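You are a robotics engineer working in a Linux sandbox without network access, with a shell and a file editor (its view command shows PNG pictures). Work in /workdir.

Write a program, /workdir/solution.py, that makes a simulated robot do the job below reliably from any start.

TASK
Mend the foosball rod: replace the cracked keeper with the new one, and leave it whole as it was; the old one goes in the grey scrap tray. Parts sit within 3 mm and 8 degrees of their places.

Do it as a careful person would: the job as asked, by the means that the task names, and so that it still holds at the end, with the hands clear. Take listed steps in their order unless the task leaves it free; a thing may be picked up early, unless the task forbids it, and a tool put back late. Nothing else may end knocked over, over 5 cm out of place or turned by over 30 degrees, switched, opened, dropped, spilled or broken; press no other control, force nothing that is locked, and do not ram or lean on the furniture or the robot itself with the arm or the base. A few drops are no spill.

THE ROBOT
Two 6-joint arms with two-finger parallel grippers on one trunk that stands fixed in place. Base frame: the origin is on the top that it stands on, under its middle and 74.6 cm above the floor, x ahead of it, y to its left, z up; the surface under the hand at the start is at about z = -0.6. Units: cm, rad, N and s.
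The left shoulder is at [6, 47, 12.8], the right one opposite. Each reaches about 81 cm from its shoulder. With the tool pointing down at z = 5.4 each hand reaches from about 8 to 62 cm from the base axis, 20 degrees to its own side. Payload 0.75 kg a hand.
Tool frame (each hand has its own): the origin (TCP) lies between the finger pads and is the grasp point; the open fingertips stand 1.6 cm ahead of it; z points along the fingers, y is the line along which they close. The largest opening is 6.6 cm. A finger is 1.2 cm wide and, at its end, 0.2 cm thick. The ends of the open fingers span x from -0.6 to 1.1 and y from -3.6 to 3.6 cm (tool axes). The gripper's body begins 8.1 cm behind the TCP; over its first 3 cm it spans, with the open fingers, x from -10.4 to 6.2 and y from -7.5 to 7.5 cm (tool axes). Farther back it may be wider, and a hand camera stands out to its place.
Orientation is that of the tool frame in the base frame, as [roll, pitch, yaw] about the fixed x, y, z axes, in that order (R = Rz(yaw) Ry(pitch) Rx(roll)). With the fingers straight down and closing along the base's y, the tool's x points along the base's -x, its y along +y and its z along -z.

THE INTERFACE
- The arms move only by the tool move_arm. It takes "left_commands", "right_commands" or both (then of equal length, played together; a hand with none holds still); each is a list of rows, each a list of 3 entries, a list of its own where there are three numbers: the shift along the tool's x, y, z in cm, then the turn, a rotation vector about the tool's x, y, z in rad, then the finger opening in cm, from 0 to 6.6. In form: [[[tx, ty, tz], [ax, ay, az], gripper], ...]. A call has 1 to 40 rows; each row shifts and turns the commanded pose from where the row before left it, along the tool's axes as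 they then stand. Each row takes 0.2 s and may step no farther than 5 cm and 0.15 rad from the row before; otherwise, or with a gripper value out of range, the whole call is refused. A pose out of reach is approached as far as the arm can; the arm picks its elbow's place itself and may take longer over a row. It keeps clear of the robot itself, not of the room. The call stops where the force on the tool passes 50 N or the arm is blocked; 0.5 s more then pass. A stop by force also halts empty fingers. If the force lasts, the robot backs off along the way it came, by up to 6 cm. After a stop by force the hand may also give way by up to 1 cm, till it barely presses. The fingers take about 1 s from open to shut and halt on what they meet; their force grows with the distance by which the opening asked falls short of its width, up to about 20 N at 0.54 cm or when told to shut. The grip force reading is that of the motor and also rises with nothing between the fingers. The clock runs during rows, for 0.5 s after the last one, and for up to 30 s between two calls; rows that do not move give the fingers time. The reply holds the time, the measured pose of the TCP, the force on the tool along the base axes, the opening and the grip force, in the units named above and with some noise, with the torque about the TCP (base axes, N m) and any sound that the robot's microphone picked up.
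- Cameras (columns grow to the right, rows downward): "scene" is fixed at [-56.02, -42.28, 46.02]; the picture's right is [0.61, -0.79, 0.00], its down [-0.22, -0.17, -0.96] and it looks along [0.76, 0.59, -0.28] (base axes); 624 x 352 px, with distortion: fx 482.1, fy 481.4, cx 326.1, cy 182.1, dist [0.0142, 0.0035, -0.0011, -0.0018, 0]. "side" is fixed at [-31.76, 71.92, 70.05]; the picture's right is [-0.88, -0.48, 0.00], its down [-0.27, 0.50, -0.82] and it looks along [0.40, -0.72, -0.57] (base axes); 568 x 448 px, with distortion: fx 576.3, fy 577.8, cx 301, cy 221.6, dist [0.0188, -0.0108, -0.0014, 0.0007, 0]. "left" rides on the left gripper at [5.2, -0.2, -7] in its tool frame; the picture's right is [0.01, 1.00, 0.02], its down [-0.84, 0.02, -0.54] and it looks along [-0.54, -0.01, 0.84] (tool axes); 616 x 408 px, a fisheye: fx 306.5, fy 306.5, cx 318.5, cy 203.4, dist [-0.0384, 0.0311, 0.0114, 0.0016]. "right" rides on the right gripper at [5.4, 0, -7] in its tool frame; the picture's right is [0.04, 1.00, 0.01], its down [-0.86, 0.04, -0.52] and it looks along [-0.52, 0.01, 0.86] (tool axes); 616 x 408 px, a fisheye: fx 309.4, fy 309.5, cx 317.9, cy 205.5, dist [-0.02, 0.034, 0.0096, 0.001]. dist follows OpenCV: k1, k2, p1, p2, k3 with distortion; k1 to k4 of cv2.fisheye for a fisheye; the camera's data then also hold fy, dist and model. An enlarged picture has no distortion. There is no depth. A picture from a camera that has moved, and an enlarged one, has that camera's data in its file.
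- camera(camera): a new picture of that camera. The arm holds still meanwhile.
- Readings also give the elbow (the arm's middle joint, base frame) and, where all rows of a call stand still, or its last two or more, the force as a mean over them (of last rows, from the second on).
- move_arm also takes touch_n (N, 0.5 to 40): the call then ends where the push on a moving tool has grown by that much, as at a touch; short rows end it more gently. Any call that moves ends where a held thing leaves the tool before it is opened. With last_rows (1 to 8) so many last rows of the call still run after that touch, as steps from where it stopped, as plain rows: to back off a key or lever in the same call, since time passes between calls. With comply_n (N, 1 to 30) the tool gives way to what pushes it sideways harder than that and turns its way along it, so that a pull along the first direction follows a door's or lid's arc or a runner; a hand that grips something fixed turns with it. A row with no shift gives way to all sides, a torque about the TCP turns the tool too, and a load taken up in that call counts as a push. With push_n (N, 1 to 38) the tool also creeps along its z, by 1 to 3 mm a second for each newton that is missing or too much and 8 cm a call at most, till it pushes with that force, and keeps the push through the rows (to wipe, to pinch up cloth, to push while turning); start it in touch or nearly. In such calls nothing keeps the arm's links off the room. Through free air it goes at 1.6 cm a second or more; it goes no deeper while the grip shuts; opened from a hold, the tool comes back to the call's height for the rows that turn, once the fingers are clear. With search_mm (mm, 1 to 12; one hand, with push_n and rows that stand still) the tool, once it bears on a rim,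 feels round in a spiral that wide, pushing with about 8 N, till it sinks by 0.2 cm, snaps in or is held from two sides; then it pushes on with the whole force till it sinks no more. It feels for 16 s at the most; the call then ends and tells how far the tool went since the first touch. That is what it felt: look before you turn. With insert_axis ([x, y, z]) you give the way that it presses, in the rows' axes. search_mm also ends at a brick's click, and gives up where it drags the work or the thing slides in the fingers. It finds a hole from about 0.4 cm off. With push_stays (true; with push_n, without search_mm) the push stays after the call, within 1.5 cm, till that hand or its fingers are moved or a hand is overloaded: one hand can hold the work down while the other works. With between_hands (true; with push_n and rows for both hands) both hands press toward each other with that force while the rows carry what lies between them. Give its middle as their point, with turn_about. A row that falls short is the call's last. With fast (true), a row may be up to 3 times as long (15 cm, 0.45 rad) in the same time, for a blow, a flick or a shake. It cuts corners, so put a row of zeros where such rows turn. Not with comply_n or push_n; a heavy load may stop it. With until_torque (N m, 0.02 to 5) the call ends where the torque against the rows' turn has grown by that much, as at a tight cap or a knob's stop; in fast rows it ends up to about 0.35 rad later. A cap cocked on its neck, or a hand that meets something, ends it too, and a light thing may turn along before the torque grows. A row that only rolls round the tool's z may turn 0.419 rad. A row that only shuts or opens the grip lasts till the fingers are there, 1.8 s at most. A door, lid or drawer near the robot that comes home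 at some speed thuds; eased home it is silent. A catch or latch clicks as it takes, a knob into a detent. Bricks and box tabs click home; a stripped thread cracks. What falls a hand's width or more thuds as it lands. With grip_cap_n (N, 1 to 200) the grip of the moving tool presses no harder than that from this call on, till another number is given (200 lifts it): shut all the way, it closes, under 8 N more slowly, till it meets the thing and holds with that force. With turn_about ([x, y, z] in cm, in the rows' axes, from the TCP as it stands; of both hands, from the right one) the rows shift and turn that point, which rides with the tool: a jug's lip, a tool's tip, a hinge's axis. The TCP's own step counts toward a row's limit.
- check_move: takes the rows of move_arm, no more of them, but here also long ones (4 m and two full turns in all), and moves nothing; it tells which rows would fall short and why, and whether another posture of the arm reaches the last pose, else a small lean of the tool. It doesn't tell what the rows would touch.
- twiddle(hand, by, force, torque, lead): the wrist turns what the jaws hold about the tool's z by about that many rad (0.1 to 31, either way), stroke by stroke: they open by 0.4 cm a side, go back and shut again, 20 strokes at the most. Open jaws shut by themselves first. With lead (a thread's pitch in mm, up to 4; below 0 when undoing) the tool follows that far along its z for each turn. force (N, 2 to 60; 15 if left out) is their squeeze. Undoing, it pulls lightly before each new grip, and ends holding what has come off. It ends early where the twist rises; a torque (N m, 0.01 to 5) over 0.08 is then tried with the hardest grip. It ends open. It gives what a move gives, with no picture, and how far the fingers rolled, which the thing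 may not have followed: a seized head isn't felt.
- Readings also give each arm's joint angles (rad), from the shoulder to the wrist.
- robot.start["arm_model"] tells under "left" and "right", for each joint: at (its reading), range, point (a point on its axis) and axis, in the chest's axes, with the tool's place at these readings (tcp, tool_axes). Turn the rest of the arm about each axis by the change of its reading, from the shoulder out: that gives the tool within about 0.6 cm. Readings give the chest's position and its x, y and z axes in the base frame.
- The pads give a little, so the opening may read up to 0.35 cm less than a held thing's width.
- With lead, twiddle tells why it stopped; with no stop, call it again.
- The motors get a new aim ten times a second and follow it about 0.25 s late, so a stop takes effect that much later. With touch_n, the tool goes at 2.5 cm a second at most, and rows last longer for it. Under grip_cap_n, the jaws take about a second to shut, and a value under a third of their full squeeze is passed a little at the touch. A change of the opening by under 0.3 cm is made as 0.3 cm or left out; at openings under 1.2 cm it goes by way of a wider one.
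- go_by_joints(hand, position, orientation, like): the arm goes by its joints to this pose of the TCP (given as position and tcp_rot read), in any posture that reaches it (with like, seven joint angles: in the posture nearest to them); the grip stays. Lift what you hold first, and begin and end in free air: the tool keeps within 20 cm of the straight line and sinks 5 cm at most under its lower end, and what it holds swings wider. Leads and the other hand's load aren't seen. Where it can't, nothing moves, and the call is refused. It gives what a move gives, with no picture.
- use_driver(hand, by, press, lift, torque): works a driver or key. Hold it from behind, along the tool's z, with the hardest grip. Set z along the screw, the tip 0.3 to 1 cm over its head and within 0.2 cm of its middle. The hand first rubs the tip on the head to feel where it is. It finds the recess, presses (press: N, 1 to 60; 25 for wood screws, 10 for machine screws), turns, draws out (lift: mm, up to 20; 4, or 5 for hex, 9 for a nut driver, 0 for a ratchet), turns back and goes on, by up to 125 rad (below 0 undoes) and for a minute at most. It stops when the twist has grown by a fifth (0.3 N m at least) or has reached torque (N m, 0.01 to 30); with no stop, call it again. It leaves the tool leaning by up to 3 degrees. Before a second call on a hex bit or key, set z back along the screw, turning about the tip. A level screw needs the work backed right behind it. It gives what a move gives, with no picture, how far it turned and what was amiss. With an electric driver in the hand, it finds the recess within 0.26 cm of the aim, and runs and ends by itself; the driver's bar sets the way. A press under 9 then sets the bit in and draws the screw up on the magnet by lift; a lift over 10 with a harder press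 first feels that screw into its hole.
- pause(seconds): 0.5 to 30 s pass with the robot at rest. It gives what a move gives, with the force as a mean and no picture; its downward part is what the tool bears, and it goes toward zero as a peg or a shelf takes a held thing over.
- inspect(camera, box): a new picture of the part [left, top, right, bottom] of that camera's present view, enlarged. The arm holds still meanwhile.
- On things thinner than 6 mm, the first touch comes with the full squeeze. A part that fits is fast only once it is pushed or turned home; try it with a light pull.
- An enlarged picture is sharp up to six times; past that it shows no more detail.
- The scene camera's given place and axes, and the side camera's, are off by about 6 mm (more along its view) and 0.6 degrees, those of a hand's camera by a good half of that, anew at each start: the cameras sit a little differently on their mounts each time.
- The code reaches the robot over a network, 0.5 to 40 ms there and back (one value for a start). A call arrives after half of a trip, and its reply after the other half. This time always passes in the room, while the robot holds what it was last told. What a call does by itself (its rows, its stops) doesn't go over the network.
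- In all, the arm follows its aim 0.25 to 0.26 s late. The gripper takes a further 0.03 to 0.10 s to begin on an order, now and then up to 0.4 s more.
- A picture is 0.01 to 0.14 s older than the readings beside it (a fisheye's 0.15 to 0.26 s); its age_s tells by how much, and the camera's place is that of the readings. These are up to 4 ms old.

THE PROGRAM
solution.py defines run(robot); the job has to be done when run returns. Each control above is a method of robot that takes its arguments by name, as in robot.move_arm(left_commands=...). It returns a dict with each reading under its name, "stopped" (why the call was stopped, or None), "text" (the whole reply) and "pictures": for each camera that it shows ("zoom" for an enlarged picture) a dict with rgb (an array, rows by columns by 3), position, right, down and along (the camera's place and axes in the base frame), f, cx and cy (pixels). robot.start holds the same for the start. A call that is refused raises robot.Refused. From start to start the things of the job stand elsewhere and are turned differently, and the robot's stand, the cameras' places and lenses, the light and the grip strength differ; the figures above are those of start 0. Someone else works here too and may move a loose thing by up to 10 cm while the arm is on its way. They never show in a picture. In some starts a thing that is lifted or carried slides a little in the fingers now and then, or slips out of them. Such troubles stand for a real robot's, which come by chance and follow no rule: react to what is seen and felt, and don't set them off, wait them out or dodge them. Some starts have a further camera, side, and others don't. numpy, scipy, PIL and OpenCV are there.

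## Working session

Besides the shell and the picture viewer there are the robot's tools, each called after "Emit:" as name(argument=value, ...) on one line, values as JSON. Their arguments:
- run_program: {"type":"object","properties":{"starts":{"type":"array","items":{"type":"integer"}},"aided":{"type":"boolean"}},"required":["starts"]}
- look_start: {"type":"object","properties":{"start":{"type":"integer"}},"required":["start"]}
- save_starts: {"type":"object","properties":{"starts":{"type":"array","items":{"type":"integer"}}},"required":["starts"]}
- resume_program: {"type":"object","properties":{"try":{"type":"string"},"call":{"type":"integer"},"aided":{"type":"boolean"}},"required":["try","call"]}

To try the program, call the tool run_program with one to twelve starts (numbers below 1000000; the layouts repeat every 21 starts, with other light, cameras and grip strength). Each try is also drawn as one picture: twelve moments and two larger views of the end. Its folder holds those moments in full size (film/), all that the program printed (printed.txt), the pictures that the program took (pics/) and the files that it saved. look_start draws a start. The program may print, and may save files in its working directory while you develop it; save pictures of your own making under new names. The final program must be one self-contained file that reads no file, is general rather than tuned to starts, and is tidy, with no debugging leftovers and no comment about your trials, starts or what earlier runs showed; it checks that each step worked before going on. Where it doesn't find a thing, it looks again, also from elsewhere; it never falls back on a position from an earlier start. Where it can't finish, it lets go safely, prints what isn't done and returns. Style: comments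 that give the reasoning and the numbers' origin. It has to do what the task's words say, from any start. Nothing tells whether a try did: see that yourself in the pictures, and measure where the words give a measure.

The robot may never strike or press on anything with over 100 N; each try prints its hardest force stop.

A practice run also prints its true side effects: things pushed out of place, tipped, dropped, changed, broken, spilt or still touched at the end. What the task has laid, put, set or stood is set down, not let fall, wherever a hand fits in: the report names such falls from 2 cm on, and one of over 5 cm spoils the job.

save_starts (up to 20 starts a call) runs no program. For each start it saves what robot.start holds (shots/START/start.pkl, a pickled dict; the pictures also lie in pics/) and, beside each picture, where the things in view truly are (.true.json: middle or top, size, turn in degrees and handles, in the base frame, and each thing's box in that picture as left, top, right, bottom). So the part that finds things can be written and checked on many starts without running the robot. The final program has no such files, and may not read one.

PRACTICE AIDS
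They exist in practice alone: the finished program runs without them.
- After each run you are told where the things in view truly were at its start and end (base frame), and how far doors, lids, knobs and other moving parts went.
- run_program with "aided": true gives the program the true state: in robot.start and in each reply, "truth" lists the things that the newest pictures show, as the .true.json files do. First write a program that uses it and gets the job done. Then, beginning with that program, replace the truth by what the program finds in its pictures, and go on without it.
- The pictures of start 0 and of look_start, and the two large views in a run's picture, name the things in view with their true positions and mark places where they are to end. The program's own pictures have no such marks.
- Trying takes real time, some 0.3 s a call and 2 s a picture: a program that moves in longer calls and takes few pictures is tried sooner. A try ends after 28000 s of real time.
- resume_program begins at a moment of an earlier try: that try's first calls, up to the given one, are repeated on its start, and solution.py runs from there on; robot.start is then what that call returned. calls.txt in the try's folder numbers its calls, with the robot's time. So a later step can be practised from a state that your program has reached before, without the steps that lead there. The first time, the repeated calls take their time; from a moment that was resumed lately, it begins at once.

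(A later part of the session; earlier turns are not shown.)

```bash
cd /workdir && cat src/e_*.py src/f_*.py
```

```text
# ---------------------------------------------------------------------------
# Moving. Goals are true poses of the tool in the stand's frame.
# ---------------------------------------------------------------------------

class Setback(Exception):
    """A step didn't work out; it may be tried again."""


class Arm:
    # The joints are springs. These rates (N cm per rad) come from the force read
    # against the command's lead while pressing on something fixed.
    SPRINGS = 100 * np.array([130, 110, 300, 90, 120, 15])

    def __init__(self, robot, world, hand):
        self.robot, self.world, self.hand, self.chain = robot, world, hand, world.chains[hand]
        self.opening = self.gap = 6.6
        self.held = None
        self.force, self.heard = np.zeros(3), ""
        self.lead = np.zeros(6)  # how far each joint's command is ahead of it
        self.barred = []  # poses in which the hand met something

    @property
    def angles(self):
        return self.world.angles[self.hand]

    @property
    def tool(self):
        return self.world.place(self.hand, "stand")

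    def posture(self, goals, seed=None):
        """The readings at which the tool truly stands at these goals."""
        if seed is None:  # elbow up and tool down, as at the start
            seed = self.chain.at * (1, 0, 0, 0, 0, 0) + (0, 0, 1.5, 0, 1.4, 0)
        goals = self.world.place("stand") @ goals @ inv(self.world.frames[self.hand].local)
        return self.chain.solve(goals, seed) - self.world.offsets[self.hand]

    def slack(self, angles):
        """How far friction leaves each joint behind its command, in rad: half of what
        is lost when it turns round. At the shoulder it grows with the load, that is with
        the reach. A tenth less is allowed for, so that the tool doesn't overshoot."""
        tool, joints, _ = self.chain.forward(angles)
        reach = length(((tool[:3, 3] + joints[4]) / 2 - joints[1])[:2])
        return np.array([2, 4 + 0.26 * reach, 5.5, 2, 2, 1.5]) / 1000

    def send(self, aims=(), still=3):
        """One call that takes the command through these postures. Still rows at its
        end let the arm come to rest for the reading, and for the next picture, which is
        a quarter of a second old. False if it was cut short."""
        aims = np.array([self.angles + self.lead, *aims])
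        tools = self.chain.tool(aims)
        motions = [offset(a, b) for a, b in zip(tools, tools[1:])] + [np.zeros(6)] * still
        rows = [[motion[:3].tolist(), motion[3:].tolist(), self.opening] for motion in motions]
        reply = self.robot.move_arm(**{self.hand + "_commands": rows})
        for hand in HANDS:
            self.world.follow(hand, read_tool(reply, hand),
                              np.array(reply[hand + "_joint angles"])[JOINTS])
        self.gap = reply[self.hand + "_finger_gap"]
        self.world.frames[self.hand].shape = hand_shape(round(self.gap, 1))
        force = reply.get(self.hand + "_mean force", reply[self.hand + "_wrist_force"])
        self.force = np.array(force) @ self.world.place("stand")[:3, :3]
        self.heard += reply["text"]
        self.lead = aims[-1] - self.angles
        if reply["stopped"] or "out of reach" in reply["text"]:
            # The command didn't get there; the springs' tension tells where it stayed.
            tool, rates = self.chain.rates(self.angles)
            load = np.array([force, 100 * np.array(reply[self.hand + "_wrist_torque"])])
            self.lead = -(load @ tool[:3, :3]).ravel() @ rates / self.SPRINGS
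            return False
        return True

    def play(self, path):
        """Goes through these postures, a row for each, with each joint's command ahead
        by its slack in the direction in which it is to go. False if it was cut short."""
        for part in np.array_split(path, 1 + len(path) // 36):
            start, before, lead, wanted, aims = self.angles, self.angles, self.lead, self.lead, []
            for angles in part:
                # Steps under 1.5 mrad, a count of the encoder, don't turn a joint round.
                going, slack = np.abs(angles - before) > 0.0015, self.slack(angles)
                wanted = np.where(going, np.sign(angles - before) * slack, wanted)
                before = np.where(going, angles, before)
                lead = wanted.clip(lead - slack, lead + slack)  # all at once, it would jerk
                aims.append(angles + lead)
            if not self.send(aims + [part[-1] + wanted]):
                self.lead = self.lead.clip(-slack, slack)
                return False
            if length(offset(*self.chain.tool(np.array([part[-1], self.angles])))[:3]) > 2.5:
                return False  # twice as far behind as sag explains: something is in the way
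            # A joint that stuck is somewhere within its slack. One that moved trails by
            # just that, and whatever else it lacks is sag, which the next move makes up.
            stuck = np.abs(self.angles - start) < 0.002
            self.lead = np.where(stuck, self.lead.clip(-slack, slack), wanted)
        return True

    def relax(self):
        """Takes the command back to where the tool is, so that it presses no more."""
        slack = self.slack(self.angles) / 2
        self.send(self.angles + np.linspace(self.lead, self.lead.clip(-slack, slack), 5)[1:])

    def slide(self, way, distance, limit, until=None):
        """Moves a guided part this far along a unit vector, and lets the hand give
        way to the guide. Ends early at a force (N, as read) or a sound."""
        start, self.heard, gone, moved, push, stuck = self.tool, "", 0, 0, 0, False
        for _ in range(int(2 * distance) + 20):
            spare, rest = limit + self.force @ way, distance - gone
            if rest <= 0 or spare < 0 or push > limit + 8 or until and until in self.heard:
                break
            # Steps grow while they go through, and shrink toward what is to be met.
            step = min(max(moved, 0) + 0.3, np.clip(rest / 4, 0.3, 1.5), rest + 0.1)
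            # Each starts where the guide has put the tool, so that no side force builds up.
            goal = self.posture(pose(start[:3, :3], self.tool[:3, 3] + step * way), self.angles)
            if self.chain.leeway(goal) < 0:
                break
            rates = self.chain.rates(goal + self.world.offsets[self.hand])[1]
            along = np.r_[way @ start[:3, :3], 0, 0, 0]
            tension = along @ rates / self.SPRINGS  # each joint's lead for a newton of push
            free = np.sign(np.linalg.solve(rates, along)) * self.slack(goal)
            # Where it sticks, a rock through the joints' slack lets them yield to the guide.
            rock = (0, -1, -1, 0, 1) if stuck else (1,)
            aims = goal + push * tension + np.outer(rock, free)
            self.send([(self.angles + self.lead + aims[0]) / 2, *aims])
            moved = (self.tool - start)[:3, 3] @ way - gone
            gone, stuck = gone + moved, moved < 0.4 * step
            more = 4 if stuck else (step - moved) / (along @ rates @ tension)
            push = max(push + min(more, 4, limit + 1 + self.force @ way), 0)
        self.relax()

    def line(self, goal, step=1.0):
        """Takes the tool straight to a goal, so many cm a row. False if it was cut short."""
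        motion = offset(self.tool, goal)
        count = 2 + int(max(length(motion[:3]) / step, length(motion[3:]) / 0.08))
        path = self.posture(nudged(self.tool, np.linspace(0, motion, count + 1)[1:]), self.angles)
        if not (np.abs(np.diff(path, axis=0, prepend=[self.angles])) < 1).all():
            raise Setback("a place is out of reach")
        return self.play(path)

    def settle(self, goal, within):
        """Goes straight to a goal in free air and corrects by the readings."""
        before = np.inf
        for count in range(8):
            miss = offset(goal, self.tool)
            miss = max(length(miss[:3]), 7 * length(miss[3:]))  # turns count by a keeper's reach
            # Friction reads as up to 7 N upward, and two moves overcome any slack.
            if self.force[2] > 14 and count or count > 2 and miss > max(2 * within, 0.6, 0.7 * before):
                break
            if miss < within * (1 + count // 4) or count == 7:
                return
            if not self.line(goal):
                break
            before = miss
        self.barred.append(goal)
        self.line(self.tool @ shift(-2 * Z))
        raise Setback("the hand met something")

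    def grip(self, opening):
        self.opening = float(opening)
        self.send(still=5)

    def clearance(self, postures, ignore=(), gap=None, load=None, fine=False):
        """For each posture, the least distance (up to 3 cm) from the hand and the
        forearm, and from a load (name, pose in the hand), to everything else. In fine
        moves the fingers' ends are placed three times better than the rest."""
        world, skin = self.world, hand_shape(round(self.gap if gap is None else gap, 1)).skin
        if load:
            skin = np.vstack([skin, apply(load[1], PARTS[load[0]].shape.skin)])
        girth = np.repeat([0, 4.8, 3], [len(skin), 5, 7])  # the forearm is thick at the wrist
        worth = np.r_[np.where(fine & (skin[:, 2] > -2), 3, 1), np.ones(12)]

        def limb(angles):
            tools, joints, _ = self.chain.forward(angles)
            forearm = np.linspace(joints[:, 4], joints[:, 2], 12, axis=1)
            return np.concatenate([apply(tools, skin), forearm], axis=1)
        points = limb(postures + world.offsets[self.hand])
        room = apply(inv(world.place("stand")), points)[..., 2] - TABLE
        # By check_move, the arm's own pedestal takes up 10.5 cm round its first axis.
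        room[:, :-12] = room[:, :-12].clip(
            max=length(points[:, :-12, :2] - self.chain.points[0, :2]) - 10.5)
        others = set(world.bodies()) - {self.hand, self.hand + " forearm", self.held, *ignore}
        # The robot itself keeps the arm half a centimetre off the post. In doing so it
        # goes by the readings, so these must be clear as well as the true pose.
        tests = [(name, points, 0.5 * (name == "post")) for name in others]
        for name, body, grace in tests + [("post", limb(postures), 0)]:
            shape, local = world.frames[name].shape, apply(inv(world.place(name)), body)
            beyond = np.maximum(local - shape.corners.max(0), shape.corners.min(0) - local)
            near = length(beyond.clip(0)) < 3 + girth
            if near.any():
                room[near] = np.min([room[near]] + [solid.distance(local[near]) + grace
                                                    for solid in shape.solids], 0)
        return (worth * (room - girth)).min(1).clip(max=3)

    def load_room(self, goals, load, ignore):
        """The least distance from a load to the post and to what stands off the rod."""
        world, room = self.world, np.full(len(goals), 3.0)
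        for name in set(world.bodies()) & {"post", *PARTS} - {load[0], *ignore}:
            place = world.place(name, "stand")
            if name == "post" or length(place[1:3, 3] - PARTS[name].seat[1:3, 3]) > 0.7:
                points = apply(inv(place) @ goals @ load[1], PARTS[load[0]].shape.skin)
                room = np.min([room] + [solid.distance(points).min(1)
                                        for solid in world.frames[name].shape.solids], 0)
        return room

    def merit(self, goals, ignore=(), gap=None, load=None):
        """How good each tool pose is: clear of things (in cm, up to 1.5), within easy
        reach, and not much tilted. Below 0 it won't do."""
        merits = np.full(goals.shape[:-2], -9.0)
        chosen = goals[..., 2, 2] < -0.3
        if chosen.any():
            postures = self.posture(goals[chosen])
            leeway = self.chain.leeway(postures)
            chosen[chosen] = usable = leeway > 0.06
            if usable.any():
                room = self.clearance(postures[usable], ignore, gap, fine=True).clip(max=1.5)
                if load:  # it is meant to touch the rod, or the table, but nothing loose
                    room = np.minimum(room, self.load_room(goals[chosen], load, ignore))
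                ease = (ramp(leeway[usable], -0.2, 0.35) * (0.6 - 0.4 * goals[chosen][:, 2, 2])
                        * (0.9 - 0.1 * postures[usable, 1]))  # leaning out, the shoulder sticks more
                for barred in self.barred:
                    miss = offset(barred, goals[chosen])
                    ease *= np.where(length(miss[:, :3]) + 10 * length(miss[:, 3:]) < 4, 0.2, 1)
                merits[chosen] = np.minimum(room, room * ease)
        return merits

    def spaced(self, corners):
        """Postures along straight lines between these, a row apart, easing in and out."""
        fine = np.vstack([np.linspace(a, b, 20) for a, b in zip(corners, corners[1:])])
        tools = self.chain.tool(fine)
        steps = offset(tools[:-1], tools[1:])
        # Down among the things it goes slower, since a stop by force comes 0.25 s late.
        pace = np.interp(tools[1:, 2, 3], (14, 22), (1.2, 2))
        rows = np.maximum(length(steps[:, :3]) / pace, length(steps[:, 3:]) / 0.075)
        rows = np.cumsum(np.r_[0, rows])
        marks = rows[-1] * (1 - np.cos(np.linspace(0, np.pi, int(rows[-1]) + 3)[1:])) / 2
        return np.column_stack([np.interp(marks, rows, joint) for joint in fine.T])

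    def way_out(self, angles, load):
        """From a tight place, the posture 3 cm on in the direction with the most room."""
        if self.clearance(angles[None], load=load)[0] > 1.5:
            return angles
        steps = shift(3 * BOUNDS[BOUNDS[:, 2] >= 0])
        options = self.chain.solve(steps @ self.chain.tool(angles), angles)
        options = np.vstack([angles, options[self.chain.leeway(options) > 0.02]])
        room = sum(self.clearance(angles + share * (options - angles), load=load) / share
                   for share in (0.2, 0.5, 1))
        return options[room.argmax()]

    def travel(self, goal):
        """Goes to a goal by the joints, over or round whatever is in the way."""
        ends = np.array([self.angles, self.posture(goal)])
        if self.chain.leeway(ends[1]) <= 0:
            raise Setback("a place is out of reach")
        load = self.held and (self.held, self.world.place(self.held, self.hand))
        room, places = self.clearance(ends, load=load), self.chain.tool(ends)[:, :3, 3]
        gates = np.array([self.way_out(angles, load) for angles in ends])

        def route(corners):
            path = self.spaced([ends[0], gates[0], *corners, gates[1], ends[1]])
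            # 2 cm of room are wanted, but near the ends only what there is.
            away = length(self.chain.tool(path)[:, None, :3, 3] - places)
            lack = (room - 0.3 + 0.1 * away).min(1).clip(max=2) - self.clearance(path, load=load)
            return SimpleNamespace(corners=corners, path=path, lack=lack.clip(0))
        best = route(gates)
        for attempt in range(1, 200):  # over ever higher lifts, then variations of the best
            if not best.lack.any():
                break
            corners = best.corners + RANDOM.normal(0, RANDOM.uniform(0.03, 0.25), (2, 6))
            if attempt < 6:
                vias = shift(3 * attempt * Z) @ self.chain.tool(gates)
                vias[:, 2, 3] = vias[:, 2, 3].clip(max=28)  # higher, the wrist can't point down
                corners = self.chain.solve(vias, gates)
            if (self.chain.leeway(corners) > 0.02).all():
                best = min(best, route(corners), key=lambda way: way.lack @ way.lack)
        if best.lack.max() > 1:
            raise Setback("no free way for the arm")
        if not self.play(best.path):
            raise Setback("the arm was stopped on its way")
# ---------------------------------------------------------------------------
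# Looking: which pictures to take, and what to believe of them.
# ---------------------------------------------------------------------------

GOOD = 0.62  # a right fit has 75 to 100 % of its silhouette on edges, a chance one under half


class Eyes:
    def __init__(self, robot, world):
        self.robot, self.world = robot, world
        self.landmarks = ["stand", "old", "pin", "bumper"]  # what is known to stay put

    def view(self, camera, points=None):
        """An enlarged picture of these points (stand's frame), or a wide one without
        them. None if they lie outside the camera's view."""
        lens = self.robot.start["pictures"][camera]
        size, centre = np.array(lens["rgb"].shape[1::-1]), np.array([lens["cx"], lens["cy"]])
        # Farther out than 36 degrees a fisheye's picture stretches too much.
        limits = np.array([centre - 195, centre + 195] if camera in HANDS else [0 * size, size])
        low, high = limits
        if points is not None:
            local = apply(self.world.place("stand", camera + " eye"), points)
            angles = np.arctan2(length(local[:, :2]), local[:, 2])[:, None].clip(max=1.4)
            radii = angles if camera in HANDS else np.tan(angles)
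            pixels = (centre + lens["f"] * radii * unit(local[:, :2])).clip(*limits)
            low, high = pixels.min(0), pixels.max(0)
            if (high - low).min() < 5:
                return None
        half = np.maximum((high - low) / 2, size / 12)  # sharp up to six times
        box = np.array([(low + high) / 2 - half, (low + high) / 2 + half]).clip(0, size)
        picture = self.robot.inspect(camera=camera, box=box.astype(int).ravel().tolist())
        picture = picture["pictures"]["zoom"]
        if camera in HANDS:
            self.world.follow(camera, read_camera(picture) @ inv(self.world.mounts[camera]))
        return View(camera, picture)

    def around(self, name, margin):
        """The corners of a box round a body, in the stand's frame."""
        corners = self.world.frames[name].shape.corners
        box = itertools.product(*zip(corners.min(0) - margin, corners.max(0) + margin))
        return apply(self.world.place(name, "stand"), list(box))

    def use(self, view, names):
        """Corrects the world by what a picture shows of a group of bodies. Returns
        for each that should show whether it did."""
        seen = {}
        while view and names:
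            fit = match(self.world, view, names)
            # A scrap of outline would fit anywhere within a wide doubt.
            unsure = self.world.doubt(names[0], view.eye)[:3].max() > 0.7
            if not fit or not fit.shares or unsure and fit.shown < 0.3:
                break
            worst = min(fit.shares, key=fit.shares.get)
            if fit.shares[worst] >= GOOD and fit.colour > 0.25:
                self.world.accept(fit.change, fit.covariance)
                return {**seen, **dict.fromkeys(fit.shares, True)}
            seen[worst], names = False, [name for name in names if name != worst]
        return seen

    def look(self, name, cameras):
        """Measures a body with each of these cameras. True if one of them saw it,
        False if none did that should have, None if it is hidden from all."""
        verdicts = []
        for camera in cameras:
            margin = 2 + 2 * self.world.doubt(name, camera + " eye")[:3].max()
            view = self.view(camera, None if camera in HANDS else self.around(name, margin))
            self.use(view, [other for other in self.landmarks if other != name])
            verdicts += self.use(view, [name]).values()
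        return max(verdicts, default=None)

    def find(self, names, camera, rests, shapes):
        """Seeks a body, with what hangs on it, all over one camera's view. Each likely
        place gets an enlarged picture, and the best fit of all is taken if it is good."""
        world, name = self.world, names[0]
        parent, best = world.frames[name].parent, (0, None)
        # The stand is level, at a height known to 1 cm; the rest lies on its table.
        doubt = (1, 1, 0.25, 0.02, 0.02, 0.25) if parent else (1, 1, 0.7, 0, 0, 0.1)
        world.frames[name].shape = None
        twins = [world.place(other, parent)[:3, 3] for other in {"old", "new"} & {*world.bodies()}]
        # A keeper fits two thirds of its outline however it is twisted, so all ways compete.
        twists = turns(Z, range(0, 180, 30) if name in ("old", "new") else [0])
        wide = self.view(camera)
        if parent:
            self.use(wide, self.landmarks)
        world.frames[name].shape = shapes[0]
        for guess in guesses(world, wide, names, rests, 5):
            if parent and any(length(guess[:3, 3] - twin) < 2.5 for twin in twins):
                continue
            world.put(name, parent, guess, doubt, shapes[0])
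            view = self.view(camera, self.around(name, 3))
            for number, (start, shape) in enumerate(itertools.product(guess @ twists, shapes)):
                world.put(name, parent, start, doubt, shape)
                fit = view and match(world, view, names)
                if number == 0 and not (fit and fit.quality > 0.3):
                    break
                if fit and fit.quality > GOOD + 0.08 and fit.colour > 0.4 and fit.shown > 0.4:
                    best = max(best, (fit.quality + 0.3 * fit.colour, (start, shape, fit)),
                               key=lambda pair: pair[0])
        if not best[1]:
            world.frames[name].shape = None
            return False
        guess, shape, fit = best[1]
        world.put(name, parent, guess, doubt, shape)
        world.accept(fit.change, fit.covariance)
        return True

    def clutter(self, spots, cameras):
        """For places on the table, how unlike bare table the 5 cm round each look:
        bare, it has no strong edge and the table's usual hue. One clear view is enough."""
        disc = np.mgrid[-5:5.1:0.25, -5:5.1:0.25, 0:1].reshape(3, -1).T
        points, result = spots[:, None] + disc[length(disc) < 5], np.full(len(spots), 9.0)
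        for camera in cameras:
            view = self.view(camera, points[:, ::50].reshape(-1, 3))
            if not view:
                continue
            local = apply(self.world.place("stand", view.eye), points)
            scale = view.f / np.median(local[..., 2])
            light = np.log(cv2.GaussianBlur(view.rgb, (0, 0), max(0.1 * scale, 0.5)) + 10)
            slope = np.hypot(*(length(part) for part in np.gradient(light, axis=(0, 1)))) * scale
            pixels = view.project(local)
            inside = view.holds(pixels)
            columns, rows = np.moveaxis(pixels.astype(int).clip(0, view.size - 1), -1, 0)
            hue = (light - light.mean(2, keepdims=True))[rows, columns]
            if inside.any():
                odd = slope[rows, columns] + 4 * length(hue - np.median(hue[inside], 0))
                result = np.minimum(result, np.percentile(np.where(inside, odd, 9), 98, axis=1))
        return result
```

```bash
cd /workdir && sed -n 1,330p src/g_*.py
```

```text
# ---------------------------------------------------------------------------
# The job. The right hand, on the bumper's side, does all that goes along the
# rod; the left one draws the pin and keeps it until it is wanted again.
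# ---------------------------------------------------------------------------

# Where the hands wait and look (x, y, z and heading in the base frame): high and to
# the side, with the camera, which leans 32 degrees, turned to the table's middle.
LOOKOUTS = {"left": [(22, 32, 24, 58), (6, 28, 24, 100), (18, 12, 24, 0), (14, 8, 24, 120)],
            "right": [(16, -26, 24, -80), (14, -12, 24, -150), (18, -14, 24, 20),
                      (8, -24, 24, -150)]}
TITLES = {"old": "cracked keeper", "new": "new keeper", "pin": "lock pin", "bumper": "bumper",
          "tray": "scrap tray"}
TRAYS = [tray_shape(*sizes) for sizes in itertools.product((1.02, 0.98, 1.06, 0.94), repeat=2)]
# Forces as read, in N: the stated 20 to pull and 28 to press, with the joints'
# friction on top, yet under the robot's own stop at 50.
PULL, PRESS = 38, 43
PADS = (0.2, 0, 0.6)  # the point between the pads' middles, in tool axes
HOVER = 4.0  # over the tray's floor; its walls stand 3.2 cm above that


class Job:
    def __init__(self, robot):
        self.world = World(robot.start)
        self.world.put("stand", None, shift(9.5 * Z), spread(0, 0))
        for name, part in PARTS.items():
            self.world.put(name, "stand", part.seat, spread(0.04, 0.02))
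        for name in "tray", "leaflet":
            self.world.put(name, "stand", pose(), spread(0, 0))
        self.eyes = Eyes(robot, self.world)
        self.left, self.right = self.arms = [Arm(robot, self.world, hand) for hand in HANDS]
        self.pressed = {"pin", "bumper"}  # the parts that have been pushed home

    # How things stand

    def at(self, name):
        return self.world.place(name, "stand")

    def known(self, name):
        return bool(self.world.frames[name].shape)

    def held(self, name):
        return name in (self.left.held, self.right.held)

    def misfit(self, name):
        """How a part lies from its seat, in the seat's axes: x is the way off."""
        misses = offset(PARTS[name].seat, self.at(name) @ PARTS[name].alike)
        return misses[length(misses[:, 3:]).argmin()]

    def mounted(self, name, depth=0.0):
        """Whether a part is on the rod, or in it, at least so deep."""
        miss = self.misfit(name)
        return (self.known(name) and -1 < miss[0] < PARTS[name].stroke - depth
                and length(miss[1:3]) < 0.7)

    def seated(self, name):
        """Pushed home and within two thirds of the 3 mm and 8 degrees asked for;
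        the last third is left for the error of measuring. Round parts may be spun."""
        miss = self.misfit(name)
        return (name in self.pressed and self.known(name) and not self.held(name)
                and length(miss[:3]) < 0.2 and length(miss[3 if name == "new" else 4:]) < 5.3 * DEG)

    def off(self, name):
        return self.known(name) and not self.mounted(name)

    def aside(self, name):
        return self.off(name) and not self.held(name)

    def scrapped(self, name):
        if self.held(name) or not (self.known(name) and self.known("tray")):
            return False
        corners = apply(self.world.place(name, "tray"), PARTS[name].shape.corners)
        return (np.abs(corners) < self.world.frames["tray"].shape.corners.max(0) + 2 * Z).all()

    def stowed(self, name):
        """Whether a keeper lies in the tray, or at least stands safely on the table."""
        return self.scrapped(name) or self.aside(name) and self.at(name)[2, 2] > 0.99

    # Finding things

    def cameras(self, arm):
        return [arm.hand] + self.world.fixed

    def retire(self, arm, number=0):
        x, y, z, heading = LOOKOUTS[arm.hand][number]
        goal = inv(self.world.place("stand")) @ shift((x, y, z)) @ spin(heading * DEG * Z)
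        if length(offset(arm.tool, goal @ spin(np.pi * X))) > 3:
            arm.travel(goal @ spin(np.pi * X))

    def viewpoints(self, first):
        """Cameras to search with: as they stand, and then free hands from other places."""
        yield from first
        for number, arm in itertools.product(range(4), self.arms):
            if not arm.held:
                self.retire(arm, number)
                arm.grip(6.6)
                yield from self.cameras(arm) if number == 0 else [arm.hand]
                self.retire(arm)

    def survey(self):
        """Finds the rod, and calibrates all cameras and both arms on it."""
        world, eyes = self.world, self.eyes
        for arm in self.arms:
            self.retire(arm)
            eyes.use(eyes.view(arm.hand), [arm.hand])  # the fingers tell how the camera sits
        for name in eyes.landmarks[1:]:
            world.frames[name].shape = PARTS[name].shape
        rests = shift(9.5 * Z) @ turns(Z, range(-140, -39, 5))  # it lies across, bumper to the right
        if not any(eyes.find(eyes.landmarks, camera, rests, [STAND])
                   for camera in self.viewpoints(world.fixed)):
            raise Setback("the rod is not to be seen")
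        for camera in world.fixed:
            eyes.use(eyes.view(camera, eyes.around("stand", 2)), eyes.landmarks)
            close = np.vstack([eyes.around("old", 1), eyes.around("bumper", 1)])
            eyes.use(eyes.view(camera, close), eyes.landmarks)
        for hand in HANDS:
            eyes.use(eyes.view(hand), eyes.landmarks)
        self.find("new", world.fixed + ["right"])
        eyes.look("new", world.fixed)
        # The leaflet stands behind the work. All beyond its nearest corner is kept free,
        # or all that the work doesn't need if it isn't recognised.
        foot = max(8, self.at("new")[1, 3] + 2.5)
        if eyes.find(["leaflet"], "scene", resting(0, pose(), range(-30, 31, 3)), [LEAFLET]):
            foot = max(foot, apply(self.at("leaflet"), LEAFLET.corners)[:, 1].min() - 2)
        world.put("leaflet", "stand", shift((0, foot, TABLE)) @ LEAN, spread(0, 0),
                  Shape([block((-30, 30), (0, 20), (3, 30))]))
        self.find("tray", ["left"] + world.fixed)

    def find(self, name, cameras):
        """Seeks a loose thing all over the table."""
        if name == "tray":
            rests, shapes = resting(0, pose(), range(0, 180, 8)), TRAYS
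        else:
            rests, shapes = np.concatenate(PARTS[name].rests), [PARTS[name].shape]
        if not any(self.eyes.find([name], camera, rests, shapes)
                   for camera in self.viewpoints(cameras)):
            raise Setback(f"the {TITLES[name]} is not to be seen")

    def stayed(self, name, cameras):
        """Measures a loose thing again, since someone may move it. True if it is
        still in its place, False if not, None if that is hidden."""
        before = self.at(name)
        self.world.loosen(name, spread((0.3, 0.3, 0.02), (0.005, 0.005, 0.06)))
        return self.eyes.look(name, cameras) and bool(length(offset(before, self.at(name))) < 1.5)

    def remeasure(self, name, doubt, cameras):
        """Looks for a part close to where it was, and failing that farther round."""
        for share in 0.1, 0.7:
            self.world.loosen(name, share * doubt)
            seen = self.eyes.look(name, cameras)
            if seen:
                break
        return seen

    def locate(self, name, cameras):
        if not (self.known(name) and self.stayed(name, cameras)):
            self.find(name, cameras)

    # Holding things

    def width(self, name, grasp):
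        """A part's width between the pads."""
        solid = min(PARTS[name].shape.solids, key=lambda solid: solid.distance(apply(grasp, PADS)))
        return np.ptp(apply(inv(grasp), solid.corners)[:, 1])

    def check_hold(self, arm, cameras):
        """Measures how the part sits in the fingers now, since it may slide and
        swing there. True if it was seen."""
        if arm.gap < 1.2:  # the thinnest part, the pin's head, reads 1.6
            raise Setback(f"the {TITLES[arm.held]} slipped out of the fingers")
        return self.remeasure(arm.held, spread((1, 0.15, 1), (0.1, 0.5, 0.1)), cameras)

    def carry(self, arm, goal):
        """Brings the held part to a pose through free air."""
        self.check_hold(arm, [arm.hand])
        for _ in range(3):
            arm.travel(goal @ self.world.place(arm.hand, arm.held))
            if not self.check_hold(arm, self.cameras(arm)):
                break
            miss = offset(goal, self.at(arm.held))
            if length(miss[:3]) < 1.5 and length(miss[3:]) < 0.15:
                return
        raise Setback(f"the {TITLES[arm.held]} isn't where the hand should have it")

    def lift(self, arm):
        arm.line(shift(3 * Z) @ arm.tool, 0.8)

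    def take(self, arm, name, grasp):
        """Closes the hand on a part, in this pose relative to it. The hand comes
        closer in stages, and goes on only while it sees the part in its place."""
        world, width, loose = self.world, self.width(name, grasp), not self.mounted(name)
        play = np.outer((0.6, 0.15), np.abs(PARTS[name].seat[:3, 0])).ravel()  # along its guide
        arm.grip(min(width + 1.6, 6.6))
        arm.travel(self.at(name) @ grasp @ shift(-7 * Z))
        for back in 7, 3.5, 0, 0:
            cameras = self.cameras(arm) if back == 7 else [arm.hand]
            seen = self.stayed(name, cameras) if loose else self.remeasure(name, play, [arm.hand])
            if loose and not seen:
                arm.line(arm.tool @ shift((back - 7) * Z))
                self.find(name, self.cameras(arm))
            if not seen and (back or loose):
                raise Setback(f"the {TITLES[name]} doesn't show where it was")
            if back == 7 and name != "new" and not self.mounted("new") and self.known("new"):
                if self.stayed("new", cameras) is False:
                    raise Setback("the new keeper has moved, and may be in the way")
            arm.settle(self.at(name) @ grasp @ shift(-back * Z), 0.18 + back / 20)
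        arm.grip(0)
        if name in self.eyes.landmarks:
            self.eyes.landmarks.remove(name)
        arm.held = name
        self.pressed.discard(name)
        world.attach(name, arm.hand)
        world.loosen(name, spread(0.1, 0.03))
        if not width - 0.5 < arm.gap < width + 0.3:  # the pads give by up to 0.35 cm
            self.let_go(arm)
            raise Setback(f"the fingers missed the {TITLES[name]}")
        self.check_hold(arm, [arm.hand])

    def let_go(self, arm):
        """Opens, backs off along the fingers, and looks where the part stayed. One
        that was on the rod may be anywhere between the fingers' place and its seat."""
        name, arm.held = arm.held, None
        self.world.attach(name, "stand")
        places, miss = [self.at(name)], self.misfit(name)
        if length(miss[1:3]) < 1 and miss[0] < PARTS[name].stroke + 4:
            places += [PARTS[name].seat @ shift(x * X) for x in np.arange(0, miss[0], 1.5)]
        arm.grip(min(max(arm.gap, 2) + 1.5, 6.6))
        arm.line(arm.tool @ shift(-7 * Z), 0.8)
        for place, doubt in [(places[0], 0.25)] + [(place, 0.65) for place in places]:
            self.world.put(name, "stand", place, spread(doubt, doubt / 4), PARTS[name].shape)
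            if self.eyes.look(name, self.cameras(arm)):
                return
        self.world.frames[name].shape = None

    def seat_merits(self, arm, name, grasps, ignore=(), stroke=np.inf):
        """For each grasp and each way round that the part can sit, the least merit
        of the hand's poses along the part's stroke, or along this much of it."""
        part = PARTS[name]
        stations = np.linspace(0, part.stroke + part.run_up, 2 + int(part.stroke / 2.5))
        places = part.seat @ shift(np.outer(stations.clip(max=stroke), X)) @ part.alike[:, None]
        merits = np.array([np.minimum(
            arm.merit(places @ grasp, [name, *ignore], self.width(name, grasp) + 1,
                      (name, inv(grasp))).min(1),
            2 * arm.merit(places[:, 0] @ grasp @ shift(-7 * Z), [name, *ignore], 4))  # the way out
            for grasp in grasps])
        # The post may leave the pin no room for its run-up. The robot keeps the hand off
        # the post by itself, so a small lack only counts against such a grasp.
        return np.maximum(merits, 0.1 + merits / 8) if name == "pin" else merits

    def reachable(self, arm, name, grasps, ignore=()):
        """Those grasps that will do for a part where it is now, the best first."""
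        widths = np.array([self.width(name, grasp) for grasp in grasps]).round(1)
        merits = np.zeros(len(grasps))
        for width in set(widths):
            merits[widths == width] = arm.merit(
                self.at(name) @ grasps[widths == width, None] @ shift(np.outer((0, -3, -7), Z)),
                [name, *ignore], width + 1.6).min(1)
        # A hold away from the part's middle, or from the pads', is a last resort.
        merits /= np.interp(length(apply(grasps, PADS)[:, 0]), (0.35, 0.5), (1, 3))
        order = np.argsort(-merits)[:min((merits > 0.02).sum(), 40)]
        return grasps[order], merits[order]

    def best_grasp(self, arm, name, ignore=(), laying=True, stroke=np.inf):
        """The grasp that best suits a part's place and all that is to be done with
        it, and its merit."""
        along_rod = name != "old" or self.mounted(name)
        grasps, *merits = self.reachable(
            arm, name, PARTS[name].grasps if along_rod else PARTS[name].holds, ignore)
        if not len(grasps):
            return None, -1
        if along_rod:
            merits.append(self.seat_merits(arm, name, grasps, ignore, stroke).max(1))
        if name == "old" and laying:  # once it is off the rod, it could also be taken anew
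            merits.append([max(self.plan_laying(arm, name, grasp)[0], 0.1 * along_rod)
                           for grasp in grasps])
        least = np.min(merits, 0)
        best = (least * (1 + 0.2 * np.mean(merits, 0).clip(0))).argmax()
        return grasps[best], least[best]

    # Setting things down

    def free_places(self, arm, name):
        """Poses in which a part could wait on bare table, clear of all strokes."""
        # What the left hand is to fetch should wait nearer to its side.
        wish = (2, 0) if name in ("old", "pin") else (19, 0)
        spots = np.mgrid[-35:28:1.5, -15:18:1.5, TABLE:TABLE + 1].reshape(3, -1).T
        spots = spots[spots[:, 0] < 9] if arm is self.left else spots[spots[:, 0] > -6]
        # Clear of the rod, of the hand that slides a keeper to 4 cm beyond its end, of the
        # hand that comes for the pin, and of the table's edge.
        off_rod = length(spots[:, :2] - spots[:, :1].clip(max=ROD_END + 4) * (1, 0))
        spots = spots[(off_rod > (7 if name in ("old", "new") else 5))
                      & ((np.abs(spots[:, 0]) > 9) | (spots[:, 1] > 0))
                      & (apply(self.world.place("stand"), spots)[:, 0] > -1)]
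        for other in set(self.world.bodies()) & {"post", "tray", *PARTS} - {name}:
            apart = length(spots[:, :2] - self.at(other)[:2, 3])
            spots = spots[apart > (8 if other in PARTS else 12)]
        rests = PARTS[name].rests[0]
        hands = shift(spots * (1, 1, 0) + rests[0, :3, 3] + Z)[:, None] @ turns(Z, (0, 90, 180, 270))
        merits = arm.merit(hands @ spin(np.pi * X), [name], 4).clip(0, 0.6).mean(1)
        spots, merits = spots[merits > 0.05], merits[merits > 0.05]
        if not len(spots):
            raise Setback(f"there is no place to put the {TITLES[name]} down")
        cost = self.eyes.clutter(spots, self.cameras(arm))
        cost = cost.clip(1.5 * cost.min()) + 0.01 * length(spots[:, :2] - wish) - 0.3 * merits
        chosen = []
        for spot in spots[np.argsort(cost)][np.sort(cost) < cost.min() + 0.25]:
            if all(length(spot - other) > 2.5 for other in chosen):
                chosen.append(spot)
        return combined(shift(np.array(chosen[:6]) * (1, 1, 0)), rests)

    def set_down(self, arm, height):
        """Lowers the hand till what it holds is borne, which should be with the tool at
        this height, and only then lets go. Friction alone reads as up to 7 N."""
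        arm.slide(-Z, arm.tool[2, 3] - height + 1, 9)
        if arm.tool[2, 3] > height + 1.5:
            arm.barred.append(arm.tool)
            raise Setback(f"the {TITLES[arm.held]} doesn't get down to its place")
        self.let_go(arm)

    def park(self, arm, places):
        """Sets the held part down in the best of these poses, turning it little."""
        name = arm.held
        grasp = self.world.place(arm.hand, name)
        places = shift(0.4 * Z) @ combined(places, PARTS[name].alike)
        merits = arm.merit(places @ grasp, (), arm.gap + 1.5, (name, inv(grasp)))
        if merits.max() < 0:
            raise Setback(f"there is no place to put the {TITLES[name]} down")
        turn = length(offset(self.at(name), places)[:, 3:])
        goal = places[(merits * (np.linspace(1, 0.95, len(merits)) - 0.1 * turn)).argmax()]
        self.carry(arm, shift(2.5 * Z) @ goal)
        tool = goal @ self.world.place(arm.hand, name)
```

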